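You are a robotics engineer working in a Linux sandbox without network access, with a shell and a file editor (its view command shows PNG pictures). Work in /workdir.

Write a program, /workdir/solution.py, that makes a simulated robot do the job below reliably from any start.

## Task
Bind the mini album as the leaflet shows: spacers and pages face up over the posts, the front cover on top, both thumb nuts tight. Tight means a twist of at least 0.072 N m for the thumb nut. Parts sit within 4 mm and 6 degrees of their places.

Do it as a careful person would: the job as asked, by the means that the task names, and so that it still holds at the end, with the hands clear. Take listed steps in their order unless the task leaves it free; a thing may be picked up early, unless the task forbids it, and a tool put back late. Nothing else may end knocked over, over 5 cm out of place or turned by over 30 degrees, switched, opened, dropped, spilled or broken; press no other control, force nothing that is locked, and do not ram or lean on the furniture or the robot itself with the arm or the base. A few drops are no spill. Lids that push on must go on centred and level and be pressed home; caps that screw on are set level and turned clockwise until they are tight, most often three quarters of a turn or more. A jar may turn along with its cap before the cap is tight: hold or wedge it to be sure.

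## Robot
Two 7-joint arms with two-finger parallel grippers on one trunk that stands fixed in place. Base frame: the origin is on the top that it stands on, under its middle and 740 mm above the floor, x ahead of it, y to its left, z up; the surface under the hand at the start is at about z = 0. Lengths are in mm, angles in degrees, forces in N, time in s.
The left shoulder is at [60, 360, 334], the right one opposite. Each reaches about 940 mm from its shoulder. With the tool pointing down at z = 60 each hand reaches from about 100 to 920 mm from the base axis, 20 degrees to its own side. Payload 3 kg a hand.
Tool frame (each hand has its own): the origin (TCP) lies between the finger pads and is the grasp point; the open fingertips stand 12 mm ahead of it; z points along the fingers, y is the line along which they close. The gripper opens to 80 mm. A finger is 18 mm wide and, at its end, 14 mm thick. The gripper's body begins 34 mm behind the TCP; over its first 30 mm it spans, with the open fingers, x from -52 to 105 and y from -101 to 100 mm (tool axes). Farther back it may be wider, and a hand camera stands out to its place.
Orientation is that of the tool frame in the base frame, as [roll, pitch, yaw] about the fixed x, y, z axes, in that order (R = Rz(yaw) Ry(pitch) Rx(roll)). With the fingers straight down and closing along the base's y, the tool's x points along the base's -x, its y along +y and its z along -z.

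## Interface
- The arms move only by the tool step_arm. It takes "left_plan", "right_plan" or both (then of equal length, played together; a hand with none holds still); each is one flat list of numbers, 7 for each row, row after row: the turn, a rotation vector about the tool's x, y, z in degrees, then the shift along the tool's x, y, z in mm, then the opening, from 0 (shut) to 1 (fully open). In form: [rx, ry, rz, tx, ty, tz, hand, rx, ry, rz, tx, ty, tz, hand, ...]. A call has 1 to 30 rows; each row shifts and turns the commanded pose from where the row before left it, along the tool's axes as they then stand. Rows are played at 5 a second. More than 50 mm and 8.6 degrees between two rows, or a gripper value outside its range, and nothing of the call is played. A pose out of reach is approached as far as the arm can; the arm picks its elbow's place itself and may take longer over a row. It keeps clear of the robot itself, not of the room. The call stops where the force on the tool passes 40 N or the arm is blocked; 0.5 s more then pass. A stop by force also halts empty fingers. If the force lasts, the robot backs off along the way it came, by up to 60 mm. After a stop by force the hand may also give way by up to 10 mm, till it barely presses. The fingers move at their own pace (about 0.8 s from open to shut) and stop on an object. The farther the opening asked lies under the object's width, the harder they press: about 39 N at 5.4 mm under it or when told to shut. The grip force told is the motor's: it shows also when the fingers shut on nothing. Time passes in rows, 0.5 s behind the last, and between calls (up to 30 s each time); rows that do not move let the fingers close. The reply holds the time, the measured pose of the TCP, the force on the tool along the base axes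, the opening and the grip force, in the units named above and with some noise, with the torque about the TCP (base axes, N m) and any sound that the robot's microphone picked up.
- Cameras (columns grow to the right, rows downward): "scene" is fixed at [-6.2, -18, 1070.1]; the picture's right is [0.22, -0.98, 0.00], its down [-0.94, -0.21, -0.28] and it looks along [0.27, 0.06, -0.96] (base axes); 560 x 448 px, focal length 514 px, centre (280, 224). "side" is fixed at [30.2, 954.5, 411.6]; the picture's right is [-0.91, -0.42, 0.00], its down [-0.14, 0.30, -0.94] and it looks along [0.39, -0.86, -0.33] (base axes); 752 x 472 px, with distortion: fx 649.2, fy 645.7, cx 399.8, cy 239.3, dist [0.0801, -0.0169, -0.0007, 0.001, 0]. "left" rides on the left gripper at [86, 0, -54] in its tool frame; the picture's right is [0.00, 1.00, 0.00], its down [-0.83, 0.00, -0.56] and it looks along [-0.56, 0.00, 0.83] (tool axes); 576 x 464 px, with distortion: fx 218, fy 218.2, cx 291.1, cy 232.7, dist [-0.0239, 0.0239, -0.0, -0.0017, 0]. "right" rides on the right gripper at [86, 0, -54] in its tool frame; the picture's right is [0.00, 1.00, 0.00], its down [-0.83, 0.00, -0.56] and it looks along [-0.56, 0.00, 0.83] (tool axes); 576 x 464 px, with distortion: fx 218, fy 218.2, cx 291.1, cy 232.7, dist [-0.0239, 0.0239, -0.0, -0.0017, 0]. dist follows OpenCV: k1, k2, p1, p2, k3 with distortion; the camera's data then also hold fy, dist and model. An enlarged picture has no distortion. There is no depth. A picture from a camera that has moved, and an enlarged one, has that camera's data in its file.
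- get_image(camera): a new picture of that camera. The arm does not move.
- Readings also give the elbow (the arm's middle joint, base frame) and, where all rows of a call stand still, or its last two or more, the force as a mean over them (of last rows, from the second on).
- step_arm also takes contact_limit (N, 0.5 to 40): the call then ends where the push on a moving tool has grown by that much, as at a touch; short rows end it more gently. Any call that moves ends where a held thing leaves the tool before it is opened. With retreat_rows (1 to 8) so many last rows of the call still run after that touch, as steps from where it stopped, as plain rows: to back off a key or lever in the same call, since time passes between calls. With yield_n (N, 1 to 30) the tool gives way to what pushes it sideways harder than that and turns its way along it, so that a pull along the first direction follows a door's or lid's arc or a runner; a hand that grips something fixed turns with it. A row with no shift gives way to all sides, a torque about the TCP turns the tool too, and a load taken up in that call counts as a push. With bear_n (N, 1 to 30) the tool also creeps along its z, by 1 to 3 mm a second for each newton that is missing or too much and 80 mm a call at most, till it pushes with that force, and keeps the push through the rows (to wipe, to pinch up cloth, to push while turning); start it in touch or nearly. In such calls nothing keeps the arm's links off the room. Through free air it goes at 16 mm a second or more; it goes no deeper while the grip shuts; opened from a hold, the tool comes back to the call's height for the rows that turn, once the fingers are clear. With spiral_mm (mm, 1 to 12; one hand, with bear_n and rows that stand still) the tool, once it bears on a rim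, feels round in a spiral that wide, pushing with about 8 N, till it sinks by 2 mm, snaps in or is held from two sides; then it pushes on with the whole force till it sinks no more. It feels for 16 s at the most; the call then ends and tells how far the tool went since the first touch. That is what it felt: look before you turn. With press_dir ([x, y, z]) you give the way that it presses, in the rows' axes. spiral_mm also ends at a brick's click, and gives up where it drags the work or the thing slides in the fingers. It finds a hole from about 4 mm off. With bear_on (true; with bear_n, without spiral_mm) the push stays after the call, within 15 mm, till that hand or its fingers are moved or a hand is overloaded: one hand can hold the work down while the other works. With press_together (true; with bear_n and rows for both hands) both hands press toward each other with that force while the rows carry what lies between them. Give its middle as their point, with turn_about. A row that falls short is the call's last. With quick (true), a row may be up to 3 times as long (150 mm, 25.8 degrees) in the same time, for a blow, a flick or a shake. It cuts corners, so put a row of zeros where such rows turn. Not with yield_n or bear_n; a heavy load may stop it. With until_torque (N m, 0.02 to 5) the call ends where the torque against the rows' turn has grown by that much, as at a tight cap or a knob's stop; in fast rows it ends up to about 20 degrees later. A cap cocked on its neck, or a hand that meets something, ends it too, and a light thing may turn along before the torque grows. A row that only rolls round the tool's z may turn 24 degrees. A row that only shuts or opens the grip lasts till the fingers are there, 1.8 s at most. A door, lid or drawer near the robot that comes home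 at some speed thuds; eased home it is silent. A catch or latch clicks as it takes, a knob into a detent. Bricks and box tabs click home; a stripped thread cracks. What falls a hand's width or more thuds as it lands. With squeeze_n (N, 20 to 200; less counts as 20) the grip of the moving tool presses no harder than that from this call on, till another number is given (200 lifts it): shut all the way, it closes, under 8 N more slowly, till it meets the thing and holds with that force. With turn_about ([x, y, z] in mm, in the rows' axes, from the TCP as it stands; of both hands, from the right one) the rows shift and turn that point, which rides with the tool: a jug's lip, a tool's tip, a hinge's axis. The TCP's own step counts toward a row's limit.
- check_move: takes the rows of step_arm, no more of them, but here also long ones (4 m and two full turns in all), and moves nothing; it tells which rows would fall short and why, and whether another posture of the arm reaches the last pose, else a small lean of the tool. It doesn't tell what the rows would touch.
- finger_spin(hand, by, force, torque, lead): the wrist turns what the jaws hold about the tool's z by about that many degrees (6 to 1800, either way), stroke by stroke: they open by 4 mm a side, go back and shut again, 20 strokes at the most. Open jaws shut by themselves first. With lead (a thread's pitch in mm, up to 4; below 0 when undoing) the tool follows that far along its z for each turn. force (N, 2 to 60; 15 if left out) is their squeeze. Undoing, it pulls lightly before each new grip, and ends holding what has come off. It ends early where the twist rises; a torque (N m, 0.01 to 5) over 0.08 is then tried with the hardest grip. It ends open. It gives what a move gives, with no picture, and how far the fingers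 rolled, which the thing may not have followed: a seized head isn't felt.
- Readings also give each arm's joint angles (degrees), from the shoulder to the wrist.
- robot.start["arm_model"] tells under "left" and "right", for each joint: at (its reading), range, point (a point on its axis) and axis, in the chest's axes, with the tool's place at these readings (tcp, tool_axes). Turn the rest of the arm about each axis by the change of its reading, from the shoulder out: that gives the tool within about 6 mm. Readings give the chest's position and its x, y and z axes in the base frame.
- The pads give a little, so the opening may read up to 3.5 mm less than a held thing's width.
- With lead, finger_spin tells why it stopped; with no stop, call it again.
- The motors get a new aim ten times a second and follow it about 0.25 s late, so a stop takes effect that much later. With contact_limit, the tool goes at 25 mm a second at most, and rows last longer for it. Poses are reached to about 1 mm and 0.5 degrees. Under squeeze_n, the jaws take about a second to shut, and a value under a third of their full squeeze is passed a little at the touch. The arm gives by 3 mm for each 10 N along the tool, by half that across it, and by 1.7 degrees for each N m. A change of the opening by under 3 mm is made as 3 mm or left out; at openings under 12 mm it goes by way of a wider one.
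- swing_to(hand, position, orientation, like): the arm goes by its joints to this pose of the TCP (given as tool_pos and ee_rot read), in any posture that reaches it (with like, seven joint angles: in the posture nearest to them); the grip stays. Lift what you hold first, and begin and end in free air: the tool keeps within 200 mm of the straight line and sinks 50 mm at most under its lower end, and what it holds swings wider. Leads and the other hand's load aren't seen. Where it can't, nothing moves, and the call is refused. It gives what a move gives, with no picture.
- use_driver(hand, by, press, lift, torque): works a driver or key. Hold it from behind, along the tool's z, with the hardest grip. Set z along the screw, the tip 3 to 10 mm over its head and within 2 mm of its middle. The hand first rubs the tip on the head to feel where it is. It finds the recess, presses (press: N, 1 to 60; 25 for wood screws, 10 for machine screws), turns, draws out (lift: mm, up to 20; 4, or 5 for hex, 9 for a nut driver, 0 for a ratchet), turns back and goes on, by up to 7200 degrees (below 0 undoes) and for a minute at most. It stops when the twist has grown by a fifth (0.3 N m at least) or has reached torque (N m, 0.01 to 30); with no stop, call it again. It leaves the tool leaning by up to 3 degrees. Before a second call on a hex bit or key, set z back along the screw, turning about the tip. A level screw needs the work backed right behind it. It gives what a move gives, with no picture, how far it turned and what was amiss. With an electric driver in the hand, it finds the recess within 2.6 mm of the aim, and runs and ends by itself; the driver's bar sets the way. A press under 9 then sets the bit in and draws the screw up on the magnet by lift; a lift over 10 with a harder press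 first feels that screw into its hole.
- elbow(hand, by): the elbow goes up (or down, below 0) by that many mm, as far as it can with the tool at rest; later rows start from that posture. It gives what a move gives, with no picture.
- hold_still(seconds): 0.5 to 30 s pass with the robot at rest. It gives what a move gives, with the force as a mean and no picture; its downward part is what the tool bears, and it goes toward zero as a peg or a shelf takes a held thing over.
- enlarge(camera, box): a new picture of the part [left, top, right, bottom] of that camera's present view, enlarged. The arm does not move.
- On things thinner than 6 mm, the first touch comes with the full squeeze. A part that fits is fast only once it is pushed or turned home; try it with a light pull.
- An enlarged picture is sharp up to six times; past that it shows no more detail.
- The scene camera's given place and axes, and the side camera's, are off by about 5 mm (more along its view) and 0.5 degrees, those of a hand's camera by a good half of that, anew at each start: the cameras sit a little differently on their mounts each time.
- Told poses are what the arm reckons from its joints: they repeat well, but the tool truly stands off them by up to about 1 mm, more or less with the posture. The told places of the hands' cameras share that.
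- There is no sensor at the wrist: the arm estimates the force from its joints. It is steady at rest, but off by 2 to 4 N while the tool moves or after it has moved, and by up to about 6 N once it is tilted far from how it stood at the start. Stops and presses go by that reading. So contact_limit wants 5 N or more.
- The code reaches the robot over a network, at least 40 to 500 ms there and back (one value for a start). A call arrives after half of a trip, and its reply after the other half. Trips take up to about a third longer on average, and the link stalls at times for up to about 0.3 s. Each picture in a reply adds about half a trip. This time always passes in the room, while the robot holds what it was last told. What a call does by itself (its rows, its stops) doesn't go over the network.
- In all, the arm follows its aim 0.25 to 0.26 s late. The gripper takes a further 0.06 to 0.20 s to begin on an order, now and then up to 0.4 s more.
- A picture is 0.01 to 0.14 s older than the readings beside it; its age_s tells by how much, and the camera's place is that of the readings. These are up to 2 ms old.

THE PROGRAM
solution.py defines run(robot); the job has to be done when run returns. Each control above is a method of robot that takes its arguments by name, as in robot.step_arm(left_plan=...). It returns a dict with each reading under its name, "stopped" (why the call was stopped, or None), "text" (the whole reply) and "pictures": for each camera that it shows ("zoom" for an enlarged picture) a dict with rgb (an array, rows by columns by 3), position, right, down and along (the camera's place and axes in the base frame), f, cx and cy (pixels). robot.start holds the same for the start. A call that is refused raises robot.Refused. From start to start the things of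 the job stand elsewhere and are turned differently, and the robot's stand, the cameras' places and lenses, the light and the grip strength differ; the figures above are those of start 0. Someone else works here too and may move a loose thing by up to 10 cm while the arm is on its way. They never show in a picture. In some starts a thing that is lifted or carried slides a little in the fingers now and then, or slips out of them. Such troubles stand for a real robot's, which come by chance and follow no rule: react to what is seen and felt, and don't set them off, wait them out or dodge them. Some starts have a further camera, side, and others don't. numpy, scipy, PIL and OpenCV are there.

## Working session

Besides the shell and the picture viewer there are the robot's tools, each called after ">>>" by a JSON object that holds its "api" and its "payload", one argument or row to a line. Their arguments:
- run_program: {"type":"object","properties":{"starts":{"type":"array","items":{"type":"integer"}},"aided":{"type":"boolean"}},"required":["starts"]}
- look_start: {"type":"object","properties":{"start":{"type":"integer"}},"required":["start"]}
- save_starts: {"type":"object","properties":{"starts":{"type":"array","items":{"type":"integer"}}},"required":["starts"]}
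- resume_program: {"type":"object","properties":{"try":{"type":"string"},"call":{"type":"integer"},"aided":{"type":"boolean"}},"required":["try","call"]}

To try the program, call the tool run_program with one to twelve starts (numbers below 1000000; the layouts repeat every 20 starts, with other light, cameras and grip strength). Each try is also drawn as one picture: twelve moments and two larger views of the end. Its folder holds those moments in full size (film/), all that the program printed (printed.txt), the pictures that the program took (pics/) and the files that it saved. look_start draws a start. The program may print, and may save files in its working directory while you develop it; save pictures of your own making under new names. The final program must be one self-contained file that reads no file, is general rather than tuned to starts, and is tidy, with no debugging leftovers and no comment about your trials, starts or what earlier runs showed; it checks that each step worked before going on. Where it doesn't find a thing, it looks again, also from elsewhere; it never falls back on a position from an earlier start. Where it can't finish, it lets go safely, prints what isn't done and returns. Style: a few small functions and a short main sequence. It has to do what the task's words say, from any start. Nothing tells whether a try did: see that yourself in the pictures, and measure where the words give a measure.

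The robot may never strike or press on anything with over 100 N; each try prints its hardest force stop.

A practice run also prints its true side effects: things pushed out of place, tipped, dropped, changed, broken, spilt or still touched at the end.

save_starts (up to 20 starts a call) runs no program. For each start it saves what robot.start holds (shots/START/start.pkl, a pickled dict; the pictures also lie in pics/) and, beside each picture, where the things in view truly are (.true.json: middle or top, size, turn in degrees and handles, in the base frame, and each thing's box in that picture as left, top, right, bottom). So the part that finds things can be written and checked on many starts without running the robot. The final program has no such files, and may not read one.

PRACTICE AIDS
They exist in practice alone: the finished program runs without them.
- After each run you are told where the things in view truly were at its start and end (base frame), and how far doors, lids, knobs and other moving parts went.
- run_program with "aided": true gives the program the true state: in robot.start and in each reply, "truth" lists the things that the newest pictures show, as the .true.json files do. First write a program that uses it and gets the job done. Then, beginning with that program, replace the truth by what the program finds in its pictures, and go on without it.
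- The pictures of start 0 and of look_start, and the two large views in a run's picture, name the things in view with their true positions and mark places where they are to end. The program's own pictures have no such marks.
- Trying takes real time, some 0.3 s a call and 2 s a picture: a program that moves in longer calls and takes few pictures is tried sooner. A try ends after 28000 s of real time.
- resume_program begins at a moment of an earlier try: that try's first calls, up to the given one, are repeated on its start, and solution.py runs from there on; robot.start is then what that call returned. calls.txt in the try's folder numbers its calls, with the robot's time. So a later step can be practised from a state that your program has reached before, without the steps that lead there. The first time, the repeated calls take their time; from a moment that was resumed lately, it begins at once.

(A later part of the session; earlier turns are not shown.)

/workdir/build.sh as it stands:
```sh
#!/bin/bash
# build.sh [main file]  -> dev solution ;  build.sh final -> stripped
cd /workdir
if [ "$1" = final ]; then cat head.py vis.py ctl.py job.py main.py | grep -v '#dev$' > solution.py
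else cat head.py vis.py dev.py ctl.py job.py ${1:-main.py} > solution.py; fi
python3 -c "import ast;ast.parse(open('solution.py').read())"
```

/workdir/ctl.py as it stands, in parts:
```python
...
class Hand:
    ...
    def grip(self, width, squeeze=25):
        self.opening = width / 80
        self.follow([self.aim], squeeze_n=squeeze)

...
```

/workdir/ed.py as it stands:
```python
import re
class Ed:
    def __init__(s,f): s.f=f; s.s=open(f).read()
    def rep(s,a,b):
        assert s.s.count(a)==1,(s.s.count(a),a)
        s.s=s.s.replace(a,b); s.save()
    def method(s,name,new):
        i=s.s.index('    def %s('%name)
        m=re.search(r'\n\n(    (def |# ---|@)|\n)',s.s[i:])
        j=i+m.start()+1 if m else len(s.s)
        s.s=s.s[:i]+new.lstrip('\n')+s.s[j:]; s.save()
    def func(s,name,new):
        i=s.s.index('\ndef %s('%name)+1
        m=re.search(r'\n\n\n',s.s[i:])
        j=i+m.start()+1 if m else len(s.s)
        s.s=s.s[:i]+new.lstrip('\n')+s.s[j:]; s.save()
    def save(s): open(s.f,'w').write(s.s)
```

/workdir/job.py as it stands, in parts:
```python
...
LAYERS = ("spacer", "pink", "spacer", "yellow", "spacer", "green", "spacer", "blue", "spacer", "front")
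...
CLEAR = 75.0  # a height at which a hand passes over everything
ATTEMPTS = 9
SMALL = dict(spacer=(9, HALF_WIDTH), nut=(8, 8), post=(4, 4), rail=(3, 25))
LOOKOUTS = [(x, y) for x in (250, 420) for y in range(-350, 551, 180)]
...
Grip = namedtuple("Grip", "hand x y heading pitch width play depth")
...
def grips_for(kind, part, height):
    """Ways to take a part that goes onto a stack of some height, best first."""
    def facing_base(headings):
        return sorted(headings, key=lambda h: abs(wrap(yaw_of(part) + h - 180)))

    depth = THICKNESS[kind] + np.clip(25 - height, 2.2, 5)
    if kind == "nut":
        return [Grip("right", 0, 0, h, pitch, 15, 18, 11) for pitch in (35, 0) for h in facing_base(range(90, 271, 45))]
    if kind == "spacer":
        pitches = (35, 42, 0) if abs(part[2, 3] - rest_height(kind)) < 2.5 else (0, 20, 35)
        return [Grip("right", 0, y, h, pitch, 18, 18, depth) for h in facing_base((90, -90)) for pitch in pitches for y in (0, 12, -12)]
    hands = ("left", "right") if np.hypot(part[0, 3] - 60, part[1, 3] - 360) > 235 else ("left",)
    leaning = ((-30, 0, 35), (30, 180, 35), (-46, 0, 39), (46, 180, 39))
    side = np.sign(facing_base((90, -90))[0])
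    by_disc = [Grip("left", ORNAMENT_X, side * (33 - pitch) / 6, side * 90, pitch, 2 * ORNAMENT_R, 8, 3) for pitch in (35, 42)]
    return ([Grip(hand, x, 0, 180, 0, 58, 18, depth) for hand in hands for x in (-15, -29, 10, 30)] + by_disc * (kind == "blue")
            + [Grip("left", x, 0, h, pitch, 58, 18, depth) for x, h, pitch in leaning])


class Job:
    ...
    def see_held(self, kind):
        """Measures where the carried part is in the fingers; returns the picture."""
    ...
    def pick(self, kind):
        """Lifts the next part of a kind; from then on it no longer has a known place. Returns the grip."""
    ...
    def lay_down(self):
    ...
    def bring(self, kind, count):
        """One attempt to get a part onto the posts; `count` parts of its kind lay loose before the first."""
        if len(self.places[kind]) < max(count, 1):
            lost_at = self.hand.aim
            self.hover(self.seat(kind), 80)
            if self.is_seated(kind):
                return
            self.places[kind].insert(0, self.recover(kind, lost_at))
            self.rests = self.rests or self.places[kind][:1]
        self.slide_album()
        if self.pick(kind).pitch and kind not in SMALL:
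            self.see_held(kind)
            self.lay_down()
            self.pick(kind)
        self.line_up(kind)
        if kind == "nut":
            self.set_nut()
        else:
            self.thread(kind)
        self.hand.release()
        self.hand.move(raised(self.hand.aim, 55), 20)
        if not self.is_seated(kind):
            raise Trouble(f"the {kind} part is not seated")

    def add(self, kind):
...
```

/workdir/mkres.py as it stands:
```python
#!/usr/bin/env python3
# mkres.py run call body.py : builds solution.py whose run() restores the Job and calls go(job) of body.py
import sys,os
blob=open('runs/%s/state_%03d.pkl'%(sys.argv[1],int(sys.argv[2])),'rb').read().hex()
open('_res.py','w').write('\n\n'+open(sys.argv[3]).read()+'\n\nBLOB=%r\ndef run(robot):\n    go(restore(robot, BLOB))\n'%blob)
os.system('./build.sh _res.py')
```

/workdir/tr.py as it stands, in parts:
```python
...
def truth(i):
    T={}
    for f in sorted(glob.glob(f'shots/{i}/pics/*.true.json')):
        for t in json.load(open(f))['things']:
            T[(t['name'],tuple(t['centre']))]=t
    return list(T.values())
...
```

```bash
cd /workdir && cat tr.py; python3 - <<'EOF'
import numpy as np
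exec(open('tr.py').read())
t=truth(0)
print(type(t)); 
for x in (t if isinstance(t,list) else t.items()): print(str(x)[:250])
EOF
```

```text
import json,glob
def truth(i):
    T={}
    for f in sorted(glob.glob(f'shots/{i}/pics/*.true.json')):
        for t in json.load(open(f))['things']:
            T[(t['name'],tuple(t['centre']))]=t
    return list(T.values())
if __name__=='__main__':
  for i in range(20):
    T=truth(i)
    print('==',i,len(T))
    d={}
    for t in T: d.setdefault(t['name'].replace('album','').replace('mini','').replace('page','').strip(),[]).append(t)
    print('; '.join(k+' '+' '.join('(%d,%d|%d)'%(t['centre'][0],t['centre'][1],t['yaw']) for t in v) for k,v in sorted(d.items())))
  S=set()
  for i in range(20):
    for t in truth(i): S.add((t['name'],tuple(t['size']),tuple(t['foot_top_z'])))
  for s in sorted(S): print(s)
== 0 16
back cover (359,105|173); blue (261,372|-85); front cover (432,-159|-80); green (457,420|-85); leaflet (650,108|-90); parts board (339,-206|-80) (360,385|-85); pink (365,336|-85); spacer strip (221,-115|-80) (230,-164|-80) (239,-213|-80) (247,-262|-80) (256,-312|-80); thumb nut (353,-284|100) (412,-274|100); yellow (331,-160|-80)
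== 1 16
back cover (387,151|-127); blue (266,389|-87); front cover (445,-162|-91); green (464,430|-87); leaflet (649,94|-91); parts board (344,-190|-91) (365,399|-87); pink (368,350|-87); spacer strip (246,-79|-91) (245,-129|-91) (244,-179|-91) (244,-229|-91) (243,-279|-91); thumb nut (343,-270|89) (386,-255|-131); yellow (345,-144|-91)
== 2 16
back cover (392,136|49); blue (267,386|-88); front cover (426,-161|-92); green (466,424|-88); leaflet (643,96|-91); parts board (367,394|-88) (325,-187|-92); pink (369,345|-88); spacer strip (229,-73|-92) (227,-123|-92) (225,-173|-92) (223,-223|-92) (221,-273|-92); thumb nut (321,-267|88) (398,-264|101); yellow (327,-141|-92)
== 3 16
back cover (351,61|68); blue (217,292|-79); front cover (467,-200|-87); green (408,359|-79); leaflet (642,41|-89); parts board (368,-234|-87) (315,315|-79); pink (324,267|-79); spacer strip (263,-129|-87) (266,-179|-87) (268,-229|-87) (270,-279|-87) (272,-329|-87); thumb nut (372,-314|93) (444,-326|1); yellow (366,-188|-87)
== 4 16
back cover (368,102|54); blue (260,366|-85); front cover (433,-199|-98); green (456,414|-85); leaflet (638,100|-90); parts board (330,-215|-98) (359,379|-85); pink (363,330|-85); spacer strip (246,-92|-98) (239,-142|-98) (232,-191|-98) (225,-241|-98) (218,-290|-98); thumb nut (319,-294|82) (379,-282|-147); yellow (336,-169|-98)
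== 5 14
back cover (332,113|77); blue (209,408|-94); front cover (391,-158|-89); green (410,425|-94); leaflet (591,93|-89); pink (306,357|-94); spacer strip (189,-83|-89) (191,-133|-89) (192,-183|-89) (193,-233|-89) (194,-283|-89); thumb nut (294,-271|91) (371,-284|-79); yellow (291,-145|-89)
== 6 16
back cover (293,118|3); blue (210,469|-87); front cover (402,-158|-100); green (409,508|-87); leaflet (585,210|-89); parts board (298,-171|-100) (310,478|-87); pink (312,429|-87); spacer strip (218,-45|-100) (210,-95|-100) (201,-144|-100) (193,-193|-100) (184,-243|-100); thumb nut (304,-256|66) (344,-260|80); yellow (306,-126|-100)
== 7 16
back cover (345,187|-154); blue (257,470|-97); front cover (415,-116|-92); green (459,475|-97); leaflet (593,76|-90); parts board (356,461|-97) (314,-142|-92); pink (350,413|-97); spacer strip (218,-28|-92) (216,-78|-92) (214,-128|-92) (212,-178|-92) (210,-228|-92); thumb nut (311,-222|88) (376,-215|27); yellow (316,-96|-92)
== 8 15
back cover (297,144|-123); blue (209,386|-91); front cover (391,-166|-92); green (410,412|-91); leaflet (583,115|-91); parts board (309,388|-91); pink (309,339|-91); spacer strip (194,-80|-92) (192,-130|-92) (191,-180|-92) (189,-230|-92) (188,-280|-92); thumb nut (288,-273|88) (348,-275|88); yellow (292,-147|-92)
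== 9 15
back cover (388,68|44); blue (212,344|-91); front cover (425,-173|-93); green (412,371|-91); leaflet (643,27|-88); parts board (323,-198|-93); pink (311,297|-91); spacer strip (230,-82|-93) (227,-132|-93) (224,-182|-93) (221,-232|-93) (218,-282|-93); thumb nut (319,-277|87) (379,-281|87); yellow (326,-152|-93)
== 10 16
back cover (367,133|-73); blue (234,385|-88); front cover (447,-136|-83); green (433,422|-88); leaflet (647,137|-91); parts board (352,-178|-83) (334,392|-88); pink (336,343|-88); spacer strip (239,-81|-83) (245,-130|-83) (251,-180|-83) (257,-230|-83) (263,-279|-83); thumb nut (361,-258|97) (421,-250|97); yellow (346,-132|-83)
== 11 16
back cover (380,27|-12); blue (264,345|-87); front cover (440,-254|-111); green (462,387|-87); leaflet (643,42|-91); parts board (336,-247|-111) (364,355|-87); pink (367,306|-87); spacer strip (282,-108|-111) (264,-155|-111) (246,-201|-111) (228,-248|-111) (210,-295|-111); thumb nut (330,-313|-55) (363,-343|69); yellow (352,-204|-111)
== 12 15
back cover (377,-4|-69); blue (257,346|-96); front cover (445,-234|-83); green (459,355|-96); leaflet (649,5|-90); parts board (350,-276|-83); pink (352,291|-96); spacer strip (237,-179|-83) (243,-228|-83) (249,-278|-83) (255,-328|-83) (261,-377|-83); thumb nut (359,-355|97) (419,-348|97); yellow (344,-230|-83)
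== 13 16
back cover (406,167|141); blue (273,447|-90); front cover (416,-121|-85); green (473,477|-90); leaflet (643,150|-90); parts board (319,-160|-85) (373,451|-90); pink (373,402|-90); spacer strip (210,-58|-85) (214,-108|-85) (218,-158|-85) (223,-208|-85) (227,-258|-85); thumb nut (326,-239|95) (385,-234|95); yellow (315,-114|-85)
== 14 16
back cover (400,5|108); blue (222,294|-101); front cover (443,-235|-85); green (424,285|-101); leaflet (637,8|-87); parts board (346,-274|-85) (321,279|-101); pink (312,231|-101); spacer strip (237,-173|-85) (241,-223|-85) (246,-273|-85) (250,-322|-85) (255,-372|-85); thumb nut (340,-372|137) (398,-367|163); yellow (342,-228|-85)
== 15 16
back cover (389,122|-159); blue (211,370|-91); front cover (424,-156|-97); green (411,396|-91); leaflet (626,127|-87); parts board (321,-173|-97) (311,372|-91); pink (310,323|-91); spacer strip (236,-51|-97) (229,-101|-97) (223,-150|-97) (216,-200|-97) (210,-249|-97); thumb nut (310,-252|83) (377,-247|-148); yellow (327,-127|-97)
== 16 15
back cover (358,207|-143); blue (257,465|-83); front cover (435,-138|-90); green (451,520|-83); leaflet (642,170|-92); parts board (355,481|-83); pink (362,433|-83); spacer strip (235,-59|-90) (235,-109|-90) (235,-159|-90) (235,-209|-90) (236,-259|-90); thumb nut (340,-233|-98) (396,-249|90); yellow (335,-123|-90)
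== 17 15
back cover (367,38|-109); blue (258,316|-81); front cover (437,-171|-88); green (451,376|-81); leaflet (651,26|-90); parts board (338,-206|-88); pink (364,287|-81); spacer strip (234,-100|-88) (236,-150|-88) (238,-200|-88) (240,-250|-88) (242,-300|-88); thumb nut (342,-285|92) (402,-283|92); yellow (336,-160|-88)
== 18 16
back cover (364,25|-158); blue (229,284|-83); front cover (475,-222|-90); green (424,338|-83); leaflet (638,50|-90); parts board (375,-253|-90) (328,300|-83); pink (334,252|-83); spacer strip (275,-143|-90) (275,-193|-90) (275,-243|-90) (276,-293|-90) (276,-343|-90); thumb nut (385,-350|34) (436,-333|90); yellow (375,-207|-90)
== 19 16
back cover (345,13|-152); blue (266,322|-89); front cover (457,-207|-96); green (465,356|-89); leaflet (636,99|-88); parts board (354,-227|-96) (366,328|-89); pink (366,279|-89); spacer strip (266,-107|-96) (261,-157|-96) (256,-206|-96) (251,-256|-96) (246,-306|-96); thumb nut (352,-277|2) (391,-293|-126); yellow (359,-181|-96)
('album back cover', (116.0, 58.0, 37.0), (0.0, 37.0))
('album front cover', (116.0, 58.0, 3.0), (14.0, 17.0))
('blue album page', (124.0, 58.0, 5.0), (14.0, 19.0))
('green album page', (124.0, 58.0, 5.0), (14.0, 19.0))
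('mini album leaflet', (420.0, 193.0, 265.0), (0.0, 265.0))
('mini album parts board', (280.0, 300.0, 14.0), (0.0, 14.0))
('pink album page', (124.0, 58.0, 5.0), (14.0, 19.0))
('spacer strip', (18.0, 58.0, 3.0), (14.0, 17.0))
('thumb nut', (15.0, 15.0, 12.0), (6.0, 18.0))
('yellow album page', (124.0, 58.0, 5.0), (14.0, 19.0))
<class 'list'>
{'name': 'album back cover', 'centre': [359.0, 105.0, 18.0], 'size': [116.0, 58.0, 37.0], 'yaw': 173.0, 'tilt': 0, 'foot_top_z': [0.0, 37.0], 'box': [391, 266, 476, 314]}
{'name': 'spacer strip', 'centre': [221.0, -115.0, 16.0], 'size': [18.0, 58.0, 3.0], 'yaw': -80.0, 'tilt': 0, 'foot_top_z': [14.0, 17.0], 'box': [537, 253, 572, 260]}
{'name': 'pink album page', 'centre': [365.0, 336.0, 17.0], 'size': [124.0, 58.0, 5.0], 'yaw': -85.0, 'tilt': 0, 'foot_top_z': [14.0, 19.0], 'box': [316, 331, 396, 388]}
{'name': 'spacer strip', 'centre': [230.0, -164.0, 16.0], 'size': [18.0, 58.0, 3.0], 'yaw': -80.0, 'tilt': 0, 'foot_top_z': [14.0, 17.0], 'box': [538, 243, 572, 251]}
{'name': 'yellow album page', 'centre': [331.0, -160.0, 17.0], 'size': [124.0, 58.0, 5.0], 'yaw': -80.0, 'tilt': 0, 'foot_top_z': [14.0, 19.0], 'box': [480, 229, 518, 253]}
{'name': 'spacer strip', 'centre': [239.0, -213.0, 16.0], 'size': [18.0, 58.0, 3.0], 'yaw': -80.0, 'tilt': 0, 'foot_top_z': [14.0, 17.0], 'box': [540, 235, 572, 242]}
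{'name': 'green album page', 'centre': [457.0, 420.0, 17.0], 'size': [124.0, 58.0, 5.0], 'yaw': -85.0, 'tilt': 0, 'foot_top_z': [14.0, 19.0], 'box': [201, 348, 299, 408]}
{'name': 'spacer strip', 'centre': [247.0, -262.0, 16.0], 'size': [18.0, 58.0, 3.0], 'yaw': -80.0, 'tilt': 0, 'foot_top_z': [14.0, 17.0], 'box': [542, 227, 573, 233]}
{'name': 'blue album page', 'centre': [261.0, 372.0, 17.0], 'size': [124.0, 58.0, 5.0], 'yaw': -85.0, 'tilt': 0, 'foot_top_z': [14.0, 19.0], 'box': [383, 363, 466, 429]}
{'name': 'spacer strip', 'centre': [256.0, -312.0, 16.0], 'size': [18.0, 58.0, 3.0], 'yaw': -80.0, 'tilt': 0, 'foot_top_z': [14.0, 17.0], 'box': [542, 219, 573, 225]}
{'name': 'album front cover', 'centre': [432.0, -159.0, 16.0], 'size': [116.0, 58.0, 3.0], 'yaw': -80.0, 'tilt': 0, 'foot_top_z': [14.0, 17.0], 'box': [427, 222, 468, 244]}
{'name': 'thumb nut', 'centre': [353.0, -284.0, 12.0], 'size': [15.0, 15.0, 12.0], 'yaw': 100.0, 'tilt': 0, 'foot_top_z': [6.0, 18.0], 'box': [503, 218, 511, 225]}
{'name': 'thumb nut', 'centre': [412.0, -274.0, 12.0], 'size': [15.0, 15.0, 12.0], 'yaw': 100.0, 'tilt': 0, 'foot_top_z': [6.0, 18.0], 'box': [473, 215, 480, 224]}
{'name': 'mini album leaflet', 'centre': [650.0, 108.0, 133.0], 'size': [420.0, 193.0, 265.0], 'yaw': -90.0, 'tilt': 0, 'foot_top_z': [0.0, 265.0], 'box': [131, 95, 378, 332]}
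{'name': 'mini album parts board', 'centre': [339.0, -206.0, 7.0], 'size': [280.0, 300.0, 14.0], 'yaw': -80.0, 'tilt': 0, 'foot_top_z': [0.0, 14.0], 'box': [410, 211, 579, 273]}
{'name': 'mini album parts board', 'centre': [360.0, 385.0, 7.0], 'size': [280.0, 300.0, 14.0], 'yaw': -85.0, 'tilt': 0, 'foot_top_z': [0.0, 14.0], 'box': [153, 315, 496, 488]}
```

```bash
cd /workdir && grep -h "grip Grip" runs/031_start5/log.txt | sed -n 2p; grep -h "grip Grip" runs/039_start7/log.txt | sed -n 2,3p; python3 - <<'EOF'
from ed import Ed
e=Ed('job.py')
e.rep('''    return ([Grip(hand, x, 0, 180, 0, 58, 18, depth) for hand in hands for x in (-15, -29, 10, 30)] + by_disc * (kind == "blue")
            + [Grip("left", x, 0, h, pitch, 58, 18, depth) for x, h, pitch in leaning])''',
'''    direct = [(hand, 0) for hand in hands] + [("right", SLANT)] * (len(hands) - 1)
    return ([Grip(hand, x, 0, 180, pitch, 58, 18, depth) for hand, pitch in direct for x in (-15, -29, 10, 30)]
            + by_disc * (kind == "blue") + [Grip("left", x, 0, h, pitch, 58, 18, depth) for x, h, pitch in leaning])''')
e.rep('''ATTEMPTS = 9
''','''SLANT = 30  # a page taken at a steeper pitch has to be laid down and taken anew
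ATTEMPTS = 9
''')
e.rep('''        if self.pick(kind).pitch and kind not in SMALL:
            self.see_held(kind)
            self.lay_down()
''','''        grip = self.pick(kind)
        if grip.pitch > SLANT and kind not in SMALL:
            self.see_held(kind)
            self.lay_down()
            self.missed[grip] += 1
''')
EOF
cat > b11.py <<'EOF'
def go(job):
    global ATTEMPTS
    ATTEMPTS=4
    try:
        for kind in LAYERS[len(job.stack)-1:][:N]:
            job.add(kind)
    except Trouble as t: print(t)
N=2
EOF
python3 mkres.py 039_start6 61 b11.py; for r in 0 2 9 4 7; do grep -h "grip Grip\|=====\|!!!!!" runs/039_start$r/log.txt | sed 's/  grip Grip(hand=//; s/width.*//; s/=====//; s/call.*//; s/!!!!!.*/!!/; s/heading=//; s/pitch=//;s/[xy]=//g' | tr -d '\n' | tr -s ' '; echo; done
```

```text
  grip Grip(hand='right', x=-15, y=0, heading=180, pitch=0, width=58)
  grip Grip(hand='left', x=-15, y=0, heading=180, pitch=0, width=58, play=18, depth=np.float64(7.0))
  grip Grip(hand='left', x=-15, y=0, heading=180, pitch=0, width=58, play=18, depth=np.float64(7.0))
 spacer 'right', 0, 0, -90, 35, pink 'left', -15, 0, 180, 0, !!'left', -15, 0, 180, 0, spacer 'right', 0, 0, -90, 35, yellow 'left', -15, 0, 180, 0, spacer 'right', 0, 0, -90, 35, green 'left', -15, 0, 180, 0, spacer 'right', 0, 0, -90, 35, blue 'left', 33.0, np.float64(0.3333333333333333), np.int64(-90), 35, 'left', -15, 0, 180, 0, spacer 'right', 0, 0, -90, 35, front 'left', -15, 0, 180, 0, nut 'right', 0, 0, 180, 35, tighten nut 'right', 0, 0, 180, 35, tighten 
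 spacer 'right', 0, 0, 90, 35, pink 'left', -15, 0, 180, 0, spacer 'right', 0, 0, 90, 35, yellow 'left', -15, 0, 180, 0, spacer 'right', 0, 0, 90, 35, green 'left', -15, 0, 180, 0, spacer 'right', 0, 0, 90, 35, blue 'left', 33.0, np.float64(0.3333333333333333), np.int64(-90), 35, 'left', -15, 0, 180, 0, !!'left', -15, 0, 180, 0, spacer 'right', 0, -12, 90, 35, front 'left', -15, 0, 180, 0, !!'left', -15, 0, 180, 0, nut 'right', 0, 0, 180, 35, tighten nut 'right', 0, 0, 180, 35, !!'right', 0, 0, 180, 35, tighten 
 spacer 'right', 0, 0, 90, 35, pink 'right', -15, 0, 180, 0, spacer 'right', 0, 0, 90, 35, yellow 'left', -15, 0, 180, 0, spacer 'right', 0, 0, 90, 35, green 'left', -15, 0, 180, 0, !!'left', -15, 0, 180, 0, spacer 'right', 0, 0, 90, 35, blue 'left', 33.0, np.float64(1.5), np.int64(-90), 42, 'right', -15, 0, 180, 0, spacer 'right', 0, 0, 90, 42, front 'left', -15, 0, 180, 0, !!'left', -15, 0, 180, 0, !!'left', 10, 0, 180, 0, nut 'right', 0, 0, 180, 35, tighten nut 'right', 0, 0, 180, 35, tighten 
 spacer 'right', 0, 0, 90, 35, pink 'left', -15, 0, 180, 0, spacer 'right', 0, 0, 90, 35, yellow 'left', -15, 0, 180, 0, spacer 'right', 0, 0, 90, 35, green 'left', -15, 0, 180, 0, spacer 'right', 0, -12, 90, 35, blue 'left', 33.0, np.float64(0.3333333333333333), np.int64(-90), 35, 'left', -15, 0, 180, 0, spacer 'right', 0, 0, 90, 42, front 'left', -15, 0, 180, 0, nut 'right', 0, 0, 180, 35, tighten nut 'right', 0, 0, 180, 35, tighten 
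 spacer 'right', 0, 0, 90, 35, pink 'left', -15, 0, 180, 0, !!'left', -15, 0, 180, 0, spacer 'right', 0, 0, 90, 35, yellow 'left', -15, 0, 180, 0, spacer 'right', 0, 0, 90, 35, green 'left', -15, 0, 180, 0, spacer 'right', 0, 0, 90, 35, blue 'left', 33.0, np.float64(0.3333333333333333), np.int64(-90), 35, 'left', -15, 0, 180, 0, spacer 'right', 0, 0, 90, 35, front 'left', -15, 0, 180, 0, nut 'right', 0, 0, 180, 35, tighten nut 'right', 0, 0, 180, 35, tighten 
```

>>> {"api": "resume_program", "payload": {
  "try": "039_start6",
  "call": 61
}}

```text
start 6: the program ran to its end; ended at 332 s after 74 calls; force stops 0; side effects: none; picture: runs/040_start6/film.png
truly, at the start (base frame, mm): album back cover middle [293.0, 118.0, 18.0], turned 3.0 degrees; spacer strip middle [218.0, -45.0, 16.0], turned -100.0 degrees; pink album page middle [312.0, 429.0, 17.0], turned -87.0 degrees; spacer strip middle [210.0, -95.0, 16.0], turned -100.0 degrees; yellow album page middle [306.0, -126.0, 17.0], turned -100.0 degrees; spacer strip middle [201.0, -144.0, 16.0], turned -100.0 degrees; green album page middle [409.0, 508.0, 17.0], turned -87.0 degrees; spacer strip middle [193.0, -193.0, 16.0], turned -100.0 degrees; blue album page middle [210.0, 469.0, 17.0], turned -87.0 degrees; spacer strip middle [184.0, -243.0, 16.0], turned -100.0 degrees; album front cover middle [402.0, -158.0, 16.0], turned -100.0 degrees; thumb nut middle [304.0, -256.0, 12.0], turned 66.0 degrees; thumb nut middle [344.0, -260.0, 12.0], turned 80.0 degrees; mini album leaflet middle [585.0, 210.0, 133.0], turned -89.0 degrees; mini album parts board middle [298.0, -171.0, 7.0], turned -100.0 degrees; mini album parts board middle [310.0, 478.0, 7.0], turned -87.0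 degrees
truly, at the end (base frame, mm): album back cover middle [335.0, 170.0, 18.0], turned -90.0 degrees; spacer strip middle [334.0, 219.0, 4.0], turned -90.0 degrees; pink album page middle [335.0, 165.0, 8.0], turned -90.0 degrees; spacer strip middle [335.0, 218.0, 9.0], turned -90.0 degrees; yellow album page middle [305.0, -126.0, 17.0], turned -100.0 degrees; spacer strip middle [201.0, -144.0, 16.0], turned -100.0 degrees; green album page middle [409.0, 508.0, 17.0], turned -87.0 degrees; spacer strip middle [192.0, -194.0, 16.0], turned -100.0 degrees; blue album page middle [210.0, 469.0, 17.0], turned -87.0 degrees; spacer strip middle [184.0, -243.0, 16.0], turned -100.0 degrees; album front cover middle [401.0, -158.0, 16.0], turned -100.0 degrees; thumb nut middle [303.0, -256.0, 12.0], turned 66.0 degrees; thumb nut middle [343.0, -260.0, 12.0], turned 80.0 degrees; mini album leaflet middle [585.0, 210.0, 133.0], turned -89.0 degrees; mini album parts board middle [310.0, 478.0, 7.0], turned -87.0 degrees; mini album parts board middle [298.0, -171.0, 7.0], turned -100.0 degrees
```

```bash
cd /workdir && sed -n '1,/===== spacer/p' runs/040_start6/log.txt | cut -c1-150
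```

```text
===== pink call 61
#62 check_move R  right hand would fall short: row 13, 14, 15, 16 (row 13: the arm is stretched; short by 14.0 mm and 15.0 degrees; no clear posture r
#63 check_move R  right hand would fall short: row 12, 13, 14, 15, 16 (row 12: the arm is stretched; short by 6.0 mm and 4.0 degrees; no clear posture
#64 check_move R  right hand would fall short: row 14, 15, 16 (row 14: the arm is stretched; short by 15.0 mm and 18.0 degrees; no clear posture reach
#65 check_move R  right hand would fall short: row 15 (row 15: the arm is stretched; short by 54.0 mm and 0.0 degrees; no clear posture reaches the la
#66 check_move R  right hand would fall short: row 4, 5, 6, 7, 8, 9, 10, 11, 12, 13, 14, 15 (row 4: the arm is stretched; short by 15.0 mm and 16.0 de
#67 check_move R  right hand would fall short: row 4, 5, 6, 7, 8, 9, 10, 11, 12, 13, 14, 15 (row 4: the arm is stretched; short by 17.0 mm and 17.0 de
#68 check_move R  right hand would fall short: row 4, 5, 6, 7, 8, 9, 10, 11, 12, 13, 14, 15 (row 4: the arm is stretched; short by 10.0 mm and 12.0 de
#69 check_move R  right hand would fall short: row 4, 5, 6, 7, 8, 9, 10, 11, 12, 13, 14, 15 (row 4: the arm is stretched; short by 6.0 mm and 7.0 degr
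#70 step_arm R  [336.4, 219.0, 100.2] [0.2, -1.5, -1.5] 30.40 0.00 -0.04 [40, 46, 21, 89, 15, 67, 50]
#71 step_arm R  [520.1, -467.9, 300.8] [0.2, -1.1, -1.0] 30.40 0.10 0.01 [-1, -11, -12, 136, -3, 55, -11]
#72 swing_to R  [520.2, -467.9, 300.9] [-1.4, -1.6, -0.3] 30.40 0.10 0.13 [-15, -11, 2, 136, 0, 55, -14]
#73 check_move L  every row is in reach
  grip Grip(hand='left', x=-30, y=0, heading=0, pitch=35, width=58, play=18, depth=np.float64(7.0))
#74 step_arm L  [312.4, 464.9, 75.3] [-1.1, -1.2, 1.2] 76.20 0.10 0.12 [-32, 3, -2, 163, 44, 44, 17]
#75 step_arm L  [312.6, 464.8, 69.7] [-1.3, -1.3, 0.2] 76.20 0.10 0.30 [-32, 4, -2, 162, 45, 43, 16]
#76 enlarge L 
   locate pink None colour 0.98 agree 0.94 [313.1 433.8 16.5 y-86.9 t0.0]
#77 step_arm L {'contact_limit': 7} [311.8, 464.2, 24.4] [-1.5, -0.8, 0.4] 76.20 0.00 0.27 [-36, 15, 3, 160, 53, 38, 8]
#78 step_arm L {'squeeze_n': 25} [311.8, 464.1, 24.3] [-1.5, -0.8, 0.5] 57.30 22.20 0.26 [-35, 15, 3, 160, 53, 38, 8]
#79 step_arm L  [311.5, 464.0, 64.6] [-1.9, -0.9, -0.3] 57.30 22.60 0.32 [-35, 5, 1, 163, 47, 42, 15]
#80 enlarge L 
   locate pink None colour 0.98 agree 0.97 [313.7 433.0 57.1 y-87.4 t0.0]
  in hand change [0.7 0.6 0.3 y-0.5 t0.0]
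#81 check_move L  every row is in reach
#82 step_arm L  [311.5, 463.7, 74.5] [-1.4, -1.9, -0.1] 57.30 22.10 0.15 [-35, 3, 1, 163, 45, 44, 17]
#83 step_arm L  [312.0, 465.2, 75.2] [-0.9, -0.4, -0.9] 57.30 22.70 0.21 [-35, 3, 0, 163, 44, 44, 17]
#84 step_arm L  [311.8, 465.5, 48.4] [-2.3, -0.4, -0.8] 57.30 22.40 0.28 [-35, 9, 1, 161, 49, 41, 12]
#85 step_arm L {'contact_limit': 7} [311.9, 465.8, 24.4] [-1.5, -0.8, 1.3] 57.30 22.90 0.11 [-35, 15, 2, 159, 52, 38, 8] stopped in row 8 (left hand):
#86 step_arm L {'squeeze_n': 25} [311.9, 465.7, 24.4] [-1.6, -1.0, 1.0] 70.40 0.20 0.10 [-35, 15, 2, 159, 52, 38, 8]
#87 step_arm L  [311.6, 465.7, 68.9] [-1.5, -0.4, 0.0] 70.40 0.10 0.03 [-34, 4, 0, 163, 45, 43, 16]
#88 step_arm L  [311.9, 465.7, 99.9] [-1.7, 0.2, -0.1] 70.40 0.00 0.15 [-35, -3, -1, 164, 40, 48, 21]
#89 step_arm L  [529.7, 500.0, 350.2] [0.2, -0.5, -0.2] 70.40 0.00 -0.03 [-25, -11, 8, 128, 2, 63, 2]
#90 check_move R  right hand would fall short: row 12, 13, 14 (row 12: the arm is stretched; short by 50.0 mm and 14.0 degrees; no clear posture reach
#91 check_move R  right hand would fall short: row 12, 13, 14 (row 12: the arm is stretched; short by 65.0 mm and 17.0 degrees; no clear posture reach
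#92 check_move R  right hand would fall short: row 12, 13, 14 (row 12: the arm is stretched; short by 22.0 mm and 6.0 degrees; no clear posture reache
#93 check_move R  right hand would fall short: row 13 (row 13: the arm is stretched; short by 27.0 mm and 0.0 degrees; another posture of the arm reac
#94 check_move R  every row is in reach
  grip Grip(hand='right', x=-15, y=0, heading=180, pitch=30, width=58, play=18, depth=np.float64(7.0))
#95 step_arm R  [356.0, 256.2, 122.3] [0.0, -1.2, -1.0] 76.50 0.10 0.04 [35, 39, 31, 106, -64, 31, -103]
#96 step_arm R  [312.3, 448.9, 74.5] [0.4, -1.2, 0.0] 76.50 0.00 0.14 [43, 79, 50, 60, -56, 33, -182]
#97 step_arm R  [311.7, 448.6, 68.2] [0.2, -0.5, -1.0] 76.50 0.00 0.16 [43, 80, 50, 59, -56, 33, -182]
#98 enlarge R 
   locate pink None colour 0.93 agree 0.95 [312.8 434.4 16.1 y-87.9 t0.0]
#99 step_arm R {'contact_limit': 7} [311.0, 448.2, 23.1] [0.0, -0.9, 0.4] 76.50 0.10 0.15 [46, 85, 48, 54, -56, 31, -184]
#100 step_arm R {'contact_limit': 7} [310.9, 447.9, 24.2] [-0.7, -0.4, 0.3] 76.50 0.00 -0.01 [46, 85, 48, 54, -56, 31, -184]
#101 step_arm R {'squeeze_n': 25} [311.0, 448.0, 24.4] [-1.0, -0.9, 0.0] 57.30 22.50 -0.04 [46, 85, 48, 54, -56, 31, -184]
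#102 step_arm R  [311.3, 448.7, 64.2] [-0.2, -1.2, -1.4] 57.30 22.30 0.01 [44, 80, 49, 59, -55, 32, -183]
#103 step_arm R  [321.3, 299.2, 66.9] [-0.4, -0.7, -1.0] 57.30 23.10 0.09 [23, 60, 44, 100, -69, 16, -164]
#104 elbow R {'by': 200} [321.6, 299.6, 66.7] [0.2, -1.2, -0.6] 57.30 22.20 0.24 [41, 49, 26, 106, -25, 4, -192] right hand out of reach, approached a
#105 step_arm R  [333.1, 113.8, 70.2] [0.2, -0.4, -0.3] 57.30 22.50 0.22 [21, 34, 26, 137, -42, -12, -186]
#106 enlarge R 
   locate back None colour 0.97 agree 0.98 [334.9 170.5 3.1 y-90.2 t0.0]
  posts 0.99 [-0.1 -0.1 0.0 y0.2 t0.0] album [335.0 170.6 0.1 y-90.0 t0.0]
#107 step_arm R  [333.3, 183.8, 61.2] [-0.1, -1.6, 0.2] 57.30 22.60 -0.02 [29, 40, 25, 125, -40, -7, -184]
#108 enlarge R 
   locate pink None colour 0.77 agree 0.94 [333.0 169.4 53.0 y-88.8 t0.3]
  in hand change [0.7 -0.4 0.1 y1.0 t0.0]
  posts 0.50 [2.0 -1.6 -0.1 y-0.2 t0.0] album [333.2 168.7 -0.1 y-90.2 t0.0]
#109 step_arm R  [334.0, 183.6, 48.1] [-0.7, -1.6, -0.9] 57.30 22.50 0.15 [32, 42, 22, 124, -40, -9, -183]
  approach miss [1.64, 1.43, 0.67]
#110 step_arm R  [335.5, 185.0, 48.3] [0.1, -0.4, -0.1] 57.30 22.10 0.19 [32, 42, 22, 124, -40, -8, -182]
  approach miss [0.14, 0.03, 0.47]
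#111 step_arm R {'contact_limit': 7} [334.9, 184.6, 19.2] [-0.1, -1.0, -2.4] 57.30 22.90 0.27 [36, 46, 18, 122, -40, -12, -182]
  underside 8.93 8.89 True
#112 step_arm R {'squeeze_n': 25} [335.0, 184.5, 19.3] [0.0, -1.1, -2.3] 70.40 0.00 0.28 [36, 46, 18, 122, -40, -12, -182]
#113 step_arm R  [335.3, 184.6, 74.1] [-0.5, -0.4, -1.7] 70.40 0.10 -0.03 [28, 39, 27, 126, -38, -6, -185]
#114 enlarge R 
   locate pink None colour 0.89 agree 0.94 [334.5 170.6 8.1 y-89.8 t0.0]
  seated [0.0 -0.5 -0.0 y0.1 t0.0]
  posts 0.96 [-0.2 -0.0 -0.0 y-0.0 t0.0] album [334.4 170.8 0.1 y-89.9 t0.0]
===== spacer call 114
```

```bash
cd /workdir && ./build.sh
```

```text
(no output)
```

>>> {"api": "run_program", "payload": {
  "starts": [10,11,12,13,14,16]
}}

```text
start 10: the program ran to its end; ended at 1152 s after 413 calls; force stops 0; side effects: none; picture: runs/041_start10/film.png
truly, at the start (base frame, mm): album back cover middle [367.0, 133.0, 18.0], turned -73.0 degrees; spacer strip middle [239.0, -81.0, 16.0], turned -83.0 degrees; pink album page middle [336.0, 343.0, 17.0], turned -88.0 degrees; spacer strip middle [245.0, -130.0, 16.0], turned -83.0 degrees; yellow album page middle [346.0, -132.0, 17.0], turned -83.0 degrees; spacer strip middle [251.0, -180.0, 16.0], turned -83.0 degrees; green album page middle [433.0, 422.0, 17.0], turned -88.0 degrees; spacer strip middle [257.0, -230.0, 16.0], turned -83.0 degrees; blue album page middle [234.0, 385.0, 17.0], turned -88.0 degrees; spacer strip middle [263.0, -279.0, 16.0], turned -83.0 degrees; album front cover middle [447.0, -136.0, 16.0], turned -83.0 degrees; thumb nut middle [361.0, -258.0, 12.0], turned 97.0 degrees; thumb nut middle [421.0, -250.0, 12.0], turned 97.0 degrees; mini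 album leaflet middle [647.0, 137.0, 133.0], turned -91.0 degrees; mini album parts board middle [352.0, -178.0, 7.0], turned -83.0 degrees; mini album parts board middle [334.0, 392.0, 7.0], turned -88.0 degrees
truly, at the end (base frame, mm): album back cover middle [331.0, -4.0, 18.0], turned 8.0 degrees; spacer strip middle [282.0, -11.0, 4.0], turned 8.0 degrees; pink album page middle [334.0, -3.0, 8.0], turned 8.0 degrees; spacer strip middle [282.0, -11.0, 9.0], turned 8.0 degrees; yellow album page middle [334.0, -3.0, 13.0], turned 9.0 degrees; spacer strip middle [282.0, -11.0, 14.0], turned 9.0 degrees; green album page middle [334.0, -3.0, 18.0], turned 9.0 degrees; spacer strip middle [282.0, -11.0, 19.0], turned 9.0 degrees; blue album page middle [334.0, -4.0, 23.0], turned 8.0 degrees; spacer strip middle [282.0, -12.0, 24.0], turned 8.0 degrees; album front cover middle [330.0, -4.0, 27.0], turned 8.0 degrees; thumb nut middle [285.0, -31.0, 34.0], turned 81.0 degrees; thumb nut middle [279.0, 9.0, 34.0], turned 81.0 degrees; mini album parts board middle [334.0, 392.0, 7.0], turned -88.0 degrees; mini album parts board middle [352.0, -179.0, 7.0], turned -83.0 degrees
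The album is bound.

start 11: the program ran to its end; ended at 1185 s after 416 calls; force stops 0; side effects: none; picture: runs/041_start11/film.png
truly, at the start (base frame, mm): album back cover middle [380.0, 27.0, 18.0], turned -12.0 degrees; spacer strip middle [282.0, -108.0, 16.0], turned -111.0 degrees; pink album page middle [367.0, 306.0, 17.0], turned -87.0 degrees; spacer strip middle [264.0, -155.0, 16.0], turned -111.0 degrees; yellow album page middle [352.0, -204.0, 17.0], turned -111.0 degrees; spacer strip middle [246.0, -201.0, 16.0], turned -111.0 degrees; green album page middle [462.0, 387.0, 17.0], turned -87.0 degrees; spacer strip middle [228.0, -248.0, 16.0], turned -111.0 degrees; blue album page middle [264.0, 345.0, 17.0], turned -87.0 degrees; spacer strip middle [210.0, -295.0, 16.0], turned -111.0 degrees; album front cover middle [440.0, -254.0, 16.0], turned -111.0 degrees; thumb nut middle [330.0, -313.0, 12.0], turned -55.0 degrees; thumb nut middle [363.0, -343.0, 12.0], turned 69.0 degrees; mini album leaflet middle [643.0, 42.0, 133.0], turned -91.0 degrees; mini album parts board middle [336.0, -247.0, 7.0], turned -111.0 degrees; mini album parts board middle [364.0, 355.0, 7.0], turned -87.0 degrees
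truly, at the end (base frame, mm): album back cover middle [327.0, -59.0, 18.0], turned -21.0 degrees; spacer strip middle [281.0, -42.0, 4.0], turned -21.0 degrees; pink album page middle [331.0, -60.0, 8.0], turned -20.0 degrees; spacer strip middle [281.0, -42.0, 9.0], turned -20.0 degrees; yellow album page middle [331.0, -61.0, 13.0], turned -21.0 degrees; spacer strip middle [281.0, -42.0, 14.0], turned -21.0 degrees; green album page middle [331.0, -61.0, 18.0], turned -21.0 degrees; spacer strip middle [281.0, -42.0, 19.0], turned -21.0 degrees; blue album page middle [331.0, -61.0, 23.0], turned -21.0 degrees; spacer strip middle [281.0, -42.0, 24.0], turned -21.0 degrees; album front cover middle [327.0, -59.0, 27.0], turned -21.0 degrees; thumb nut middle [289.0, -23.0, 34.0], turned -74.0 degrees; thumb nut middle [275.0, -61.0, 34.0], turned 46.0 degrees; mini album parts board middle [364.0, 355.0, 7.0], turned -87.0 degrees; mini album parts board middle [335.0, -247.0, 7.0], turned -111.0 degrees
Trying again: the left hand was stopped: stopped in row 4 (left hand): the held thing left the tool; the commanded pose is now the measured one.
Trying again: the album is not where it was.
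The album is bound.

start 12: the program ran to its end; ended at 1156 s after 401 calls; force stops 0; side effects: none; picture: runs/041_start12/film.png
truly, at the start (base frame, mm): album back cover middle [377.0, -4.0, 18.0], turned -69.0 degrees; spacer strip middle [237.0, -179.0, 16.0], turned -83.0 degrees; pink album page middle [352.0, 291.0, 17.0], turned -96.0 degrees; spacer strip middle [243.0, -228.0, 16.0], turned -83.0 degrees; yellow album page middle [344.0, -230.0, 17.0], turned -83.0 degrees; spacer strip middle [249.0, -278.0, 16.0], turned -83.0 degrees; green album page middle [459.0, 355.0, 17.0], turned -96.0 degrees; spacer strip middle [255.0, -328.0, 16.0], turned -83.0 degrees; blue album page middle [257.0, 346.0, 17.0], turned -96.0 degrees; spacer strip middle [261.0, -377.0, 16.0], turned -83.0 degrees; album front cover middle [445.0, -234.0, 16.0], turned -83.0 degrees; thumb nut middle [359.0, -355.0, 12.0], turned 97.0 degrees; thumb nut middle [419.0, -348.0, 12.0], turned 97.0 degrees; mini album leaflet middle [649.0, 5.0, 133.0], turned -90.0 degrees; mini album parts board middle [350.0, -276.0, 7.0], turned -83.0 degrees
truly, at the end (base frame, mm): album back cover middle [340.0, -100.0, 18.0], turned 4.0 degrees; spacer strip middle [292.0, -104.0, 4.0], turned 4.0 degrees; pink album page middle [345.0, -99.0, 8.0], turned 4.0 degrees; spacer strip middle [292.0, -104.0, 9.0], turned 4.0 degrees; yellow album page middle [345.0, -100.0, 13.0], turned 4.0 degrees; spacer strip middle [292.0, -104.0, 14.0], turned 4.0 degrees; green album page middle [345.0, -100.0, 18.0], turned 4.0 degrees; spacer strip middle [292.0, -104.0, 19.0], turned 3.0 degrees; blue album page middle [345.0, -101.0, 23.0], turned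 3.0 degrees; spacer strip middle [292.0, -104.0, 24.0], turned 3.0 degrees; album front cover middle [340.0, -101.0, 27.0], turned 3.0 degrees; thumb nut middle [293.0, -123.0, 34.0], turned 73.0 degrees; thumb nut middle [290.0, -83.0, 34.0], turned 72.0 degrees; mini album parts board middle [350.0, -276.0, 7.0], turned -83.0 degrees; mini album parts board middle [359.0, 340.0, 7.0], turned -96.0 degrees
Trying again: the left hand was stopped: stopped in row 4 (left hand): the held thing left the tool; the commanded pose is now the measured one.
The album is bound.

start 13: the program ran to its end; ended at 656 s after 295 calls; force stops 0; side effects: none; picture: runs/041_start13/film.png
truly, at the start (base frame, mm): album back cover middle [406.0, 167.0, 18.0], turned 141.0 degrees; spacer strip middle [210.0, -58.0, 16.0], turned -85.0 degrees; pink album page middle [373.0, 402.0, 17.0], turned -90.0 degrees; spacer strip middle [214.0, -108.0, 16.0], turned -85.0 degrees; yellow album page middle [315.0, -114.0, 17.0], turned -85.0 degrees; spacer strip middle [218.0, -158.0, 16.0], turned -85.0 degrees; green album page middle [473.0, 477.0, 17.0], turned -90.0 degrees; spacer strip middle [223.0, -208.0, 16.0], turned -85.0 degrees; blue album page middle [273.0, 447.0, 17.0], turned -90.0 degrees; spacer strip middle [227.0, -258.0, 16.0], turned -85.0 degrees; album front cover middle [416.0, -121.0, 16.0], turned -85.0 degrees; thumb nut middle [326.0, -239.0, 12.0], turned 95.0 degrees; thumb nut middle [385.0, -234.0, 12.0], turned 95.0 degrees; mini album leaflet middle [643.0, 150.0, 133.0], turned -90.0 degrees; mini album parts board middle [319.0, -160.0, 7.0], turned -85.0 degrees; mini album parts board middle [373.0, 451.0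, 7.0], turned -90.0 degrees
truly, at the end (base frame, mm): album back cover middle [334.0, 159.0, 18.0], turned -91.0 degrees; spacer strip middle [334.0, 208.0, 4.0], turned -91.0 degrees; pink album page middle [334.0, 155.0, 8.0], turned -90.0 degrees; spacer strip middle [334.0, 208.0, 9.0], turned -90.0 degrees; yellow album page middle [334.0, 155.0, 13.0], turned -91.0 degrees; spacer strip middle [335.0, 209.0, 14.0], turned -91.0 degrees; green album page middle [335.0, 151.0, 18.0], turned 89.0 degrees; spacer strip middle [224.0, -210.0, 16.0], turned -84.0 degrees; blue album page middle [273.0, 447.0, 17.0], turned -90.0 degrees; spacer strip middle [227.0, -258.0, 16.0], turned -85.0 degrees; album front cover middle [416.0, -121.0, 16.0], turned -85.0 degrees; thumb nut middle [326.0, -239.0, 12.0], turned 95.0 degrees; thumb nut middle [385.0, -234.0, 12.0], turned 95.0 degrees; mini album parts board middle [373.0, 451.0, 7.0], turned -90.0 degrees
Trying again: the album is not where it was.
Trying again: the posts are not between the fingers.
Trying again: the posts are not between the fingers.
Trying again: the posts are not between the fingers.
Trying again: the posts are not between the fingers.
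Trying again: the posts are not between the fingers.
Trying again: the posts are not between the fingers.
Trying again: the posts are not between the fingers.
Not done: the posts are not between the fingers. Not on the posts: spacer, blue, spacer, front, nut, nut. The nuts are not both tight.

start 14: the program ran to its end; ended at 1083 s after 388 calls; force stops 0; side effects: none; picture: runs/041_start14/film.png
truly, at the start (base frame, mm): album back cover middle [400.0, 5.0, 18.0], turned 108.0 degrees; spacer strip middle [237.0, -173.0, 16.0], turned -85.0 degrees; pink album page middle [312.0, 231.0, 17.0], turned -101.0 degrees; spacer strip middle [241.0, -223.0, 16.0], turned -85.0 degrees; yellow album page middle [342.0, -228.0, 17.0], turned -85.0 degrees; spacer strip middle [246.0, -273.0, 16.0], turned -85.0 degrees; green album page middle [424.0, 285.0, 17.0], turned -101.0 degrees; spacer strip middle [250.0, -322.0, 16.0], turned -85.0 degrees; blue album page middle [222.0, 294.0, 17.0], turned -101.0 degrees; spacer strip middle [255.0, -372.0, 16.0], turned -85.0 degrees; album front cover middle [443.0, -235.0, 16.0], turned -85.0 degrees; thumb nut middle [340.0, -372.0, 12.0], turned 137.0 degrees; thumb nut middle [398.0, -367.0, 12.0], turned 163.0 degrees; mini album leaflet middle [637.0, 8.0, 133.0], turned -87.0 degrees; mini album parts board middle [346.0, -274.0, 7.0], turned -85.0 degrees; mini album parts board middle [321.0, 279.0, 7.0], turned -101.0 degrees
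truly, at the end (base frame, mm): album back cover middle [340.0, -98.0, 18.0], turned 4.0 degrees; spacer strip middle [291.0, -101.0, 4.0], turned 4.0 degrees; pink album page middle [344.0, -99.0, 8.0], turned 3.0 degrees; spacer strip middle [292.0, -101.0, 9.0], turned 4.0 degrees; yellow album page middle [345.0, -98.0, 13.0], turned 4.0 degrees; spacer strip middle [292.0, -101.0, 14.0], turned 4.0 degrees; green album page middle [344.0, -98.0, 18.0], turned 3.0 degrees; spacer strip middle [292.0, -102.0, 19.0], turned 4.0 degrees; blue album page middle [345.0, -97.0, 23.0], turned 4.0 degrees; spacer strip middle [292.0, -102.0, 24.0], turned 4.0 degrees; album front cover middle [340.0, -99.0, 27.0], turned 4.0 degrees; thumb nut middle [293.0, -121.0, 34.0], turned 117.0 degrees; thumb nut middle [290.0, -81.0, 34.0], turned 143.0 degrees; mini album parts board middle [346.0, -274.0, 7.0], turned -85.0 degrees
truly, parts that move: carton front wall turns from 90 (shut) to 0 (open) degrees: 0 at the start, 0 to 0 on the way, 0 at the end
The album is bound.

start 16: the program ran to its end; ended at 1066 s after 387 calls; force stops 0; side effects: none; picture: runs/041_start16/film.png
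truly, at the start (base frame, mm): album back cover middle [358.0, 207.0, 18.0], turned -143.0 degrees; spacer strip middle [235.0, -59.0, 16.0], turned -90.0 degrees; pink album page middle [362.0, 433.0, 17.0], turned -83.0 degrees; spacer strip middle [235.0, -109.0, 16.0], turned -90.0 degrees; yellow album page middle [335.0, -123.0, 17.0], turned -90.0 degrees; spacer strip middle [235.0, -159.0, 16.0], turned -90.0 degrees; green album page middle [451.0, 520.0, 17.0], turned -83.0 degrees; spacer strip middle [235.0, -209.0, 16.0], turned -90.0 degrees; blue album page middle [257.0, 465.0, 17.0], turned -83.0 degrees; spacer strip middle [236.0, -259.0, 16.0], turned -90.0 degrees; album front cover middle [435.0, -138.0, 16.0], turned -90.0 degrees; thumb nut middle [340.0, -233.0, 12.0], turned -98.0 degrees; thumb nut middle [396.0, -249.0, 12.0], turned 90.0 degrees; mini album leaflet middle [642.0, 170.0, 133.0], turned -92.0 degrees; mini album parts board middle [355.0, 481.0, 7.0], turned -83.0 degrees
truly, at the end (base frame, mm): album back cover middle [331.0, -2.0, 18.0], turned 3.0 degrees; spacer strip middle [282.0, -5.0, 4.0], turned 4.0 degrees; pink album page middle [335.0, -2.0, 8.0], turned 3.0 degrees; spacer strip middle [282.0, -5.0, 9.0], turned 3.0 degrees; yellow album page middle [335.0, -3.0, 13.0], turned 3.0 degrees; spacer strip middle [282.0, -5.0, 14.0], turned 3.0 degrees; green album page middle [335.0, -2.0, 18.0], turned 4.0 degrees; spacer strip middle [282.0, -5.0, 19.0], turned 4.0 degrees; blue album page middle [334.0, -3.0, 23.0], turned 3.0 degrees; spacer strip middle [282.0, -6.0, 24.0], turned 3.0 degrees; album front cover middle [330.0, -3.0, 27.0], turned 3.0 degrees; thumb nut middle [281.0, 15.0, 34.0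], turned -117.0 degrees; thumb nut middle [283.0, -25.0, 34.0], turned 71.0 degrees; mini album parts board middle [355.0, 481.0, 7.0], turned -83.0 degrees; mini album leaflet middle [642.0, 170.0, 133.0], turned -92.0 degrees
The album is bound.
```

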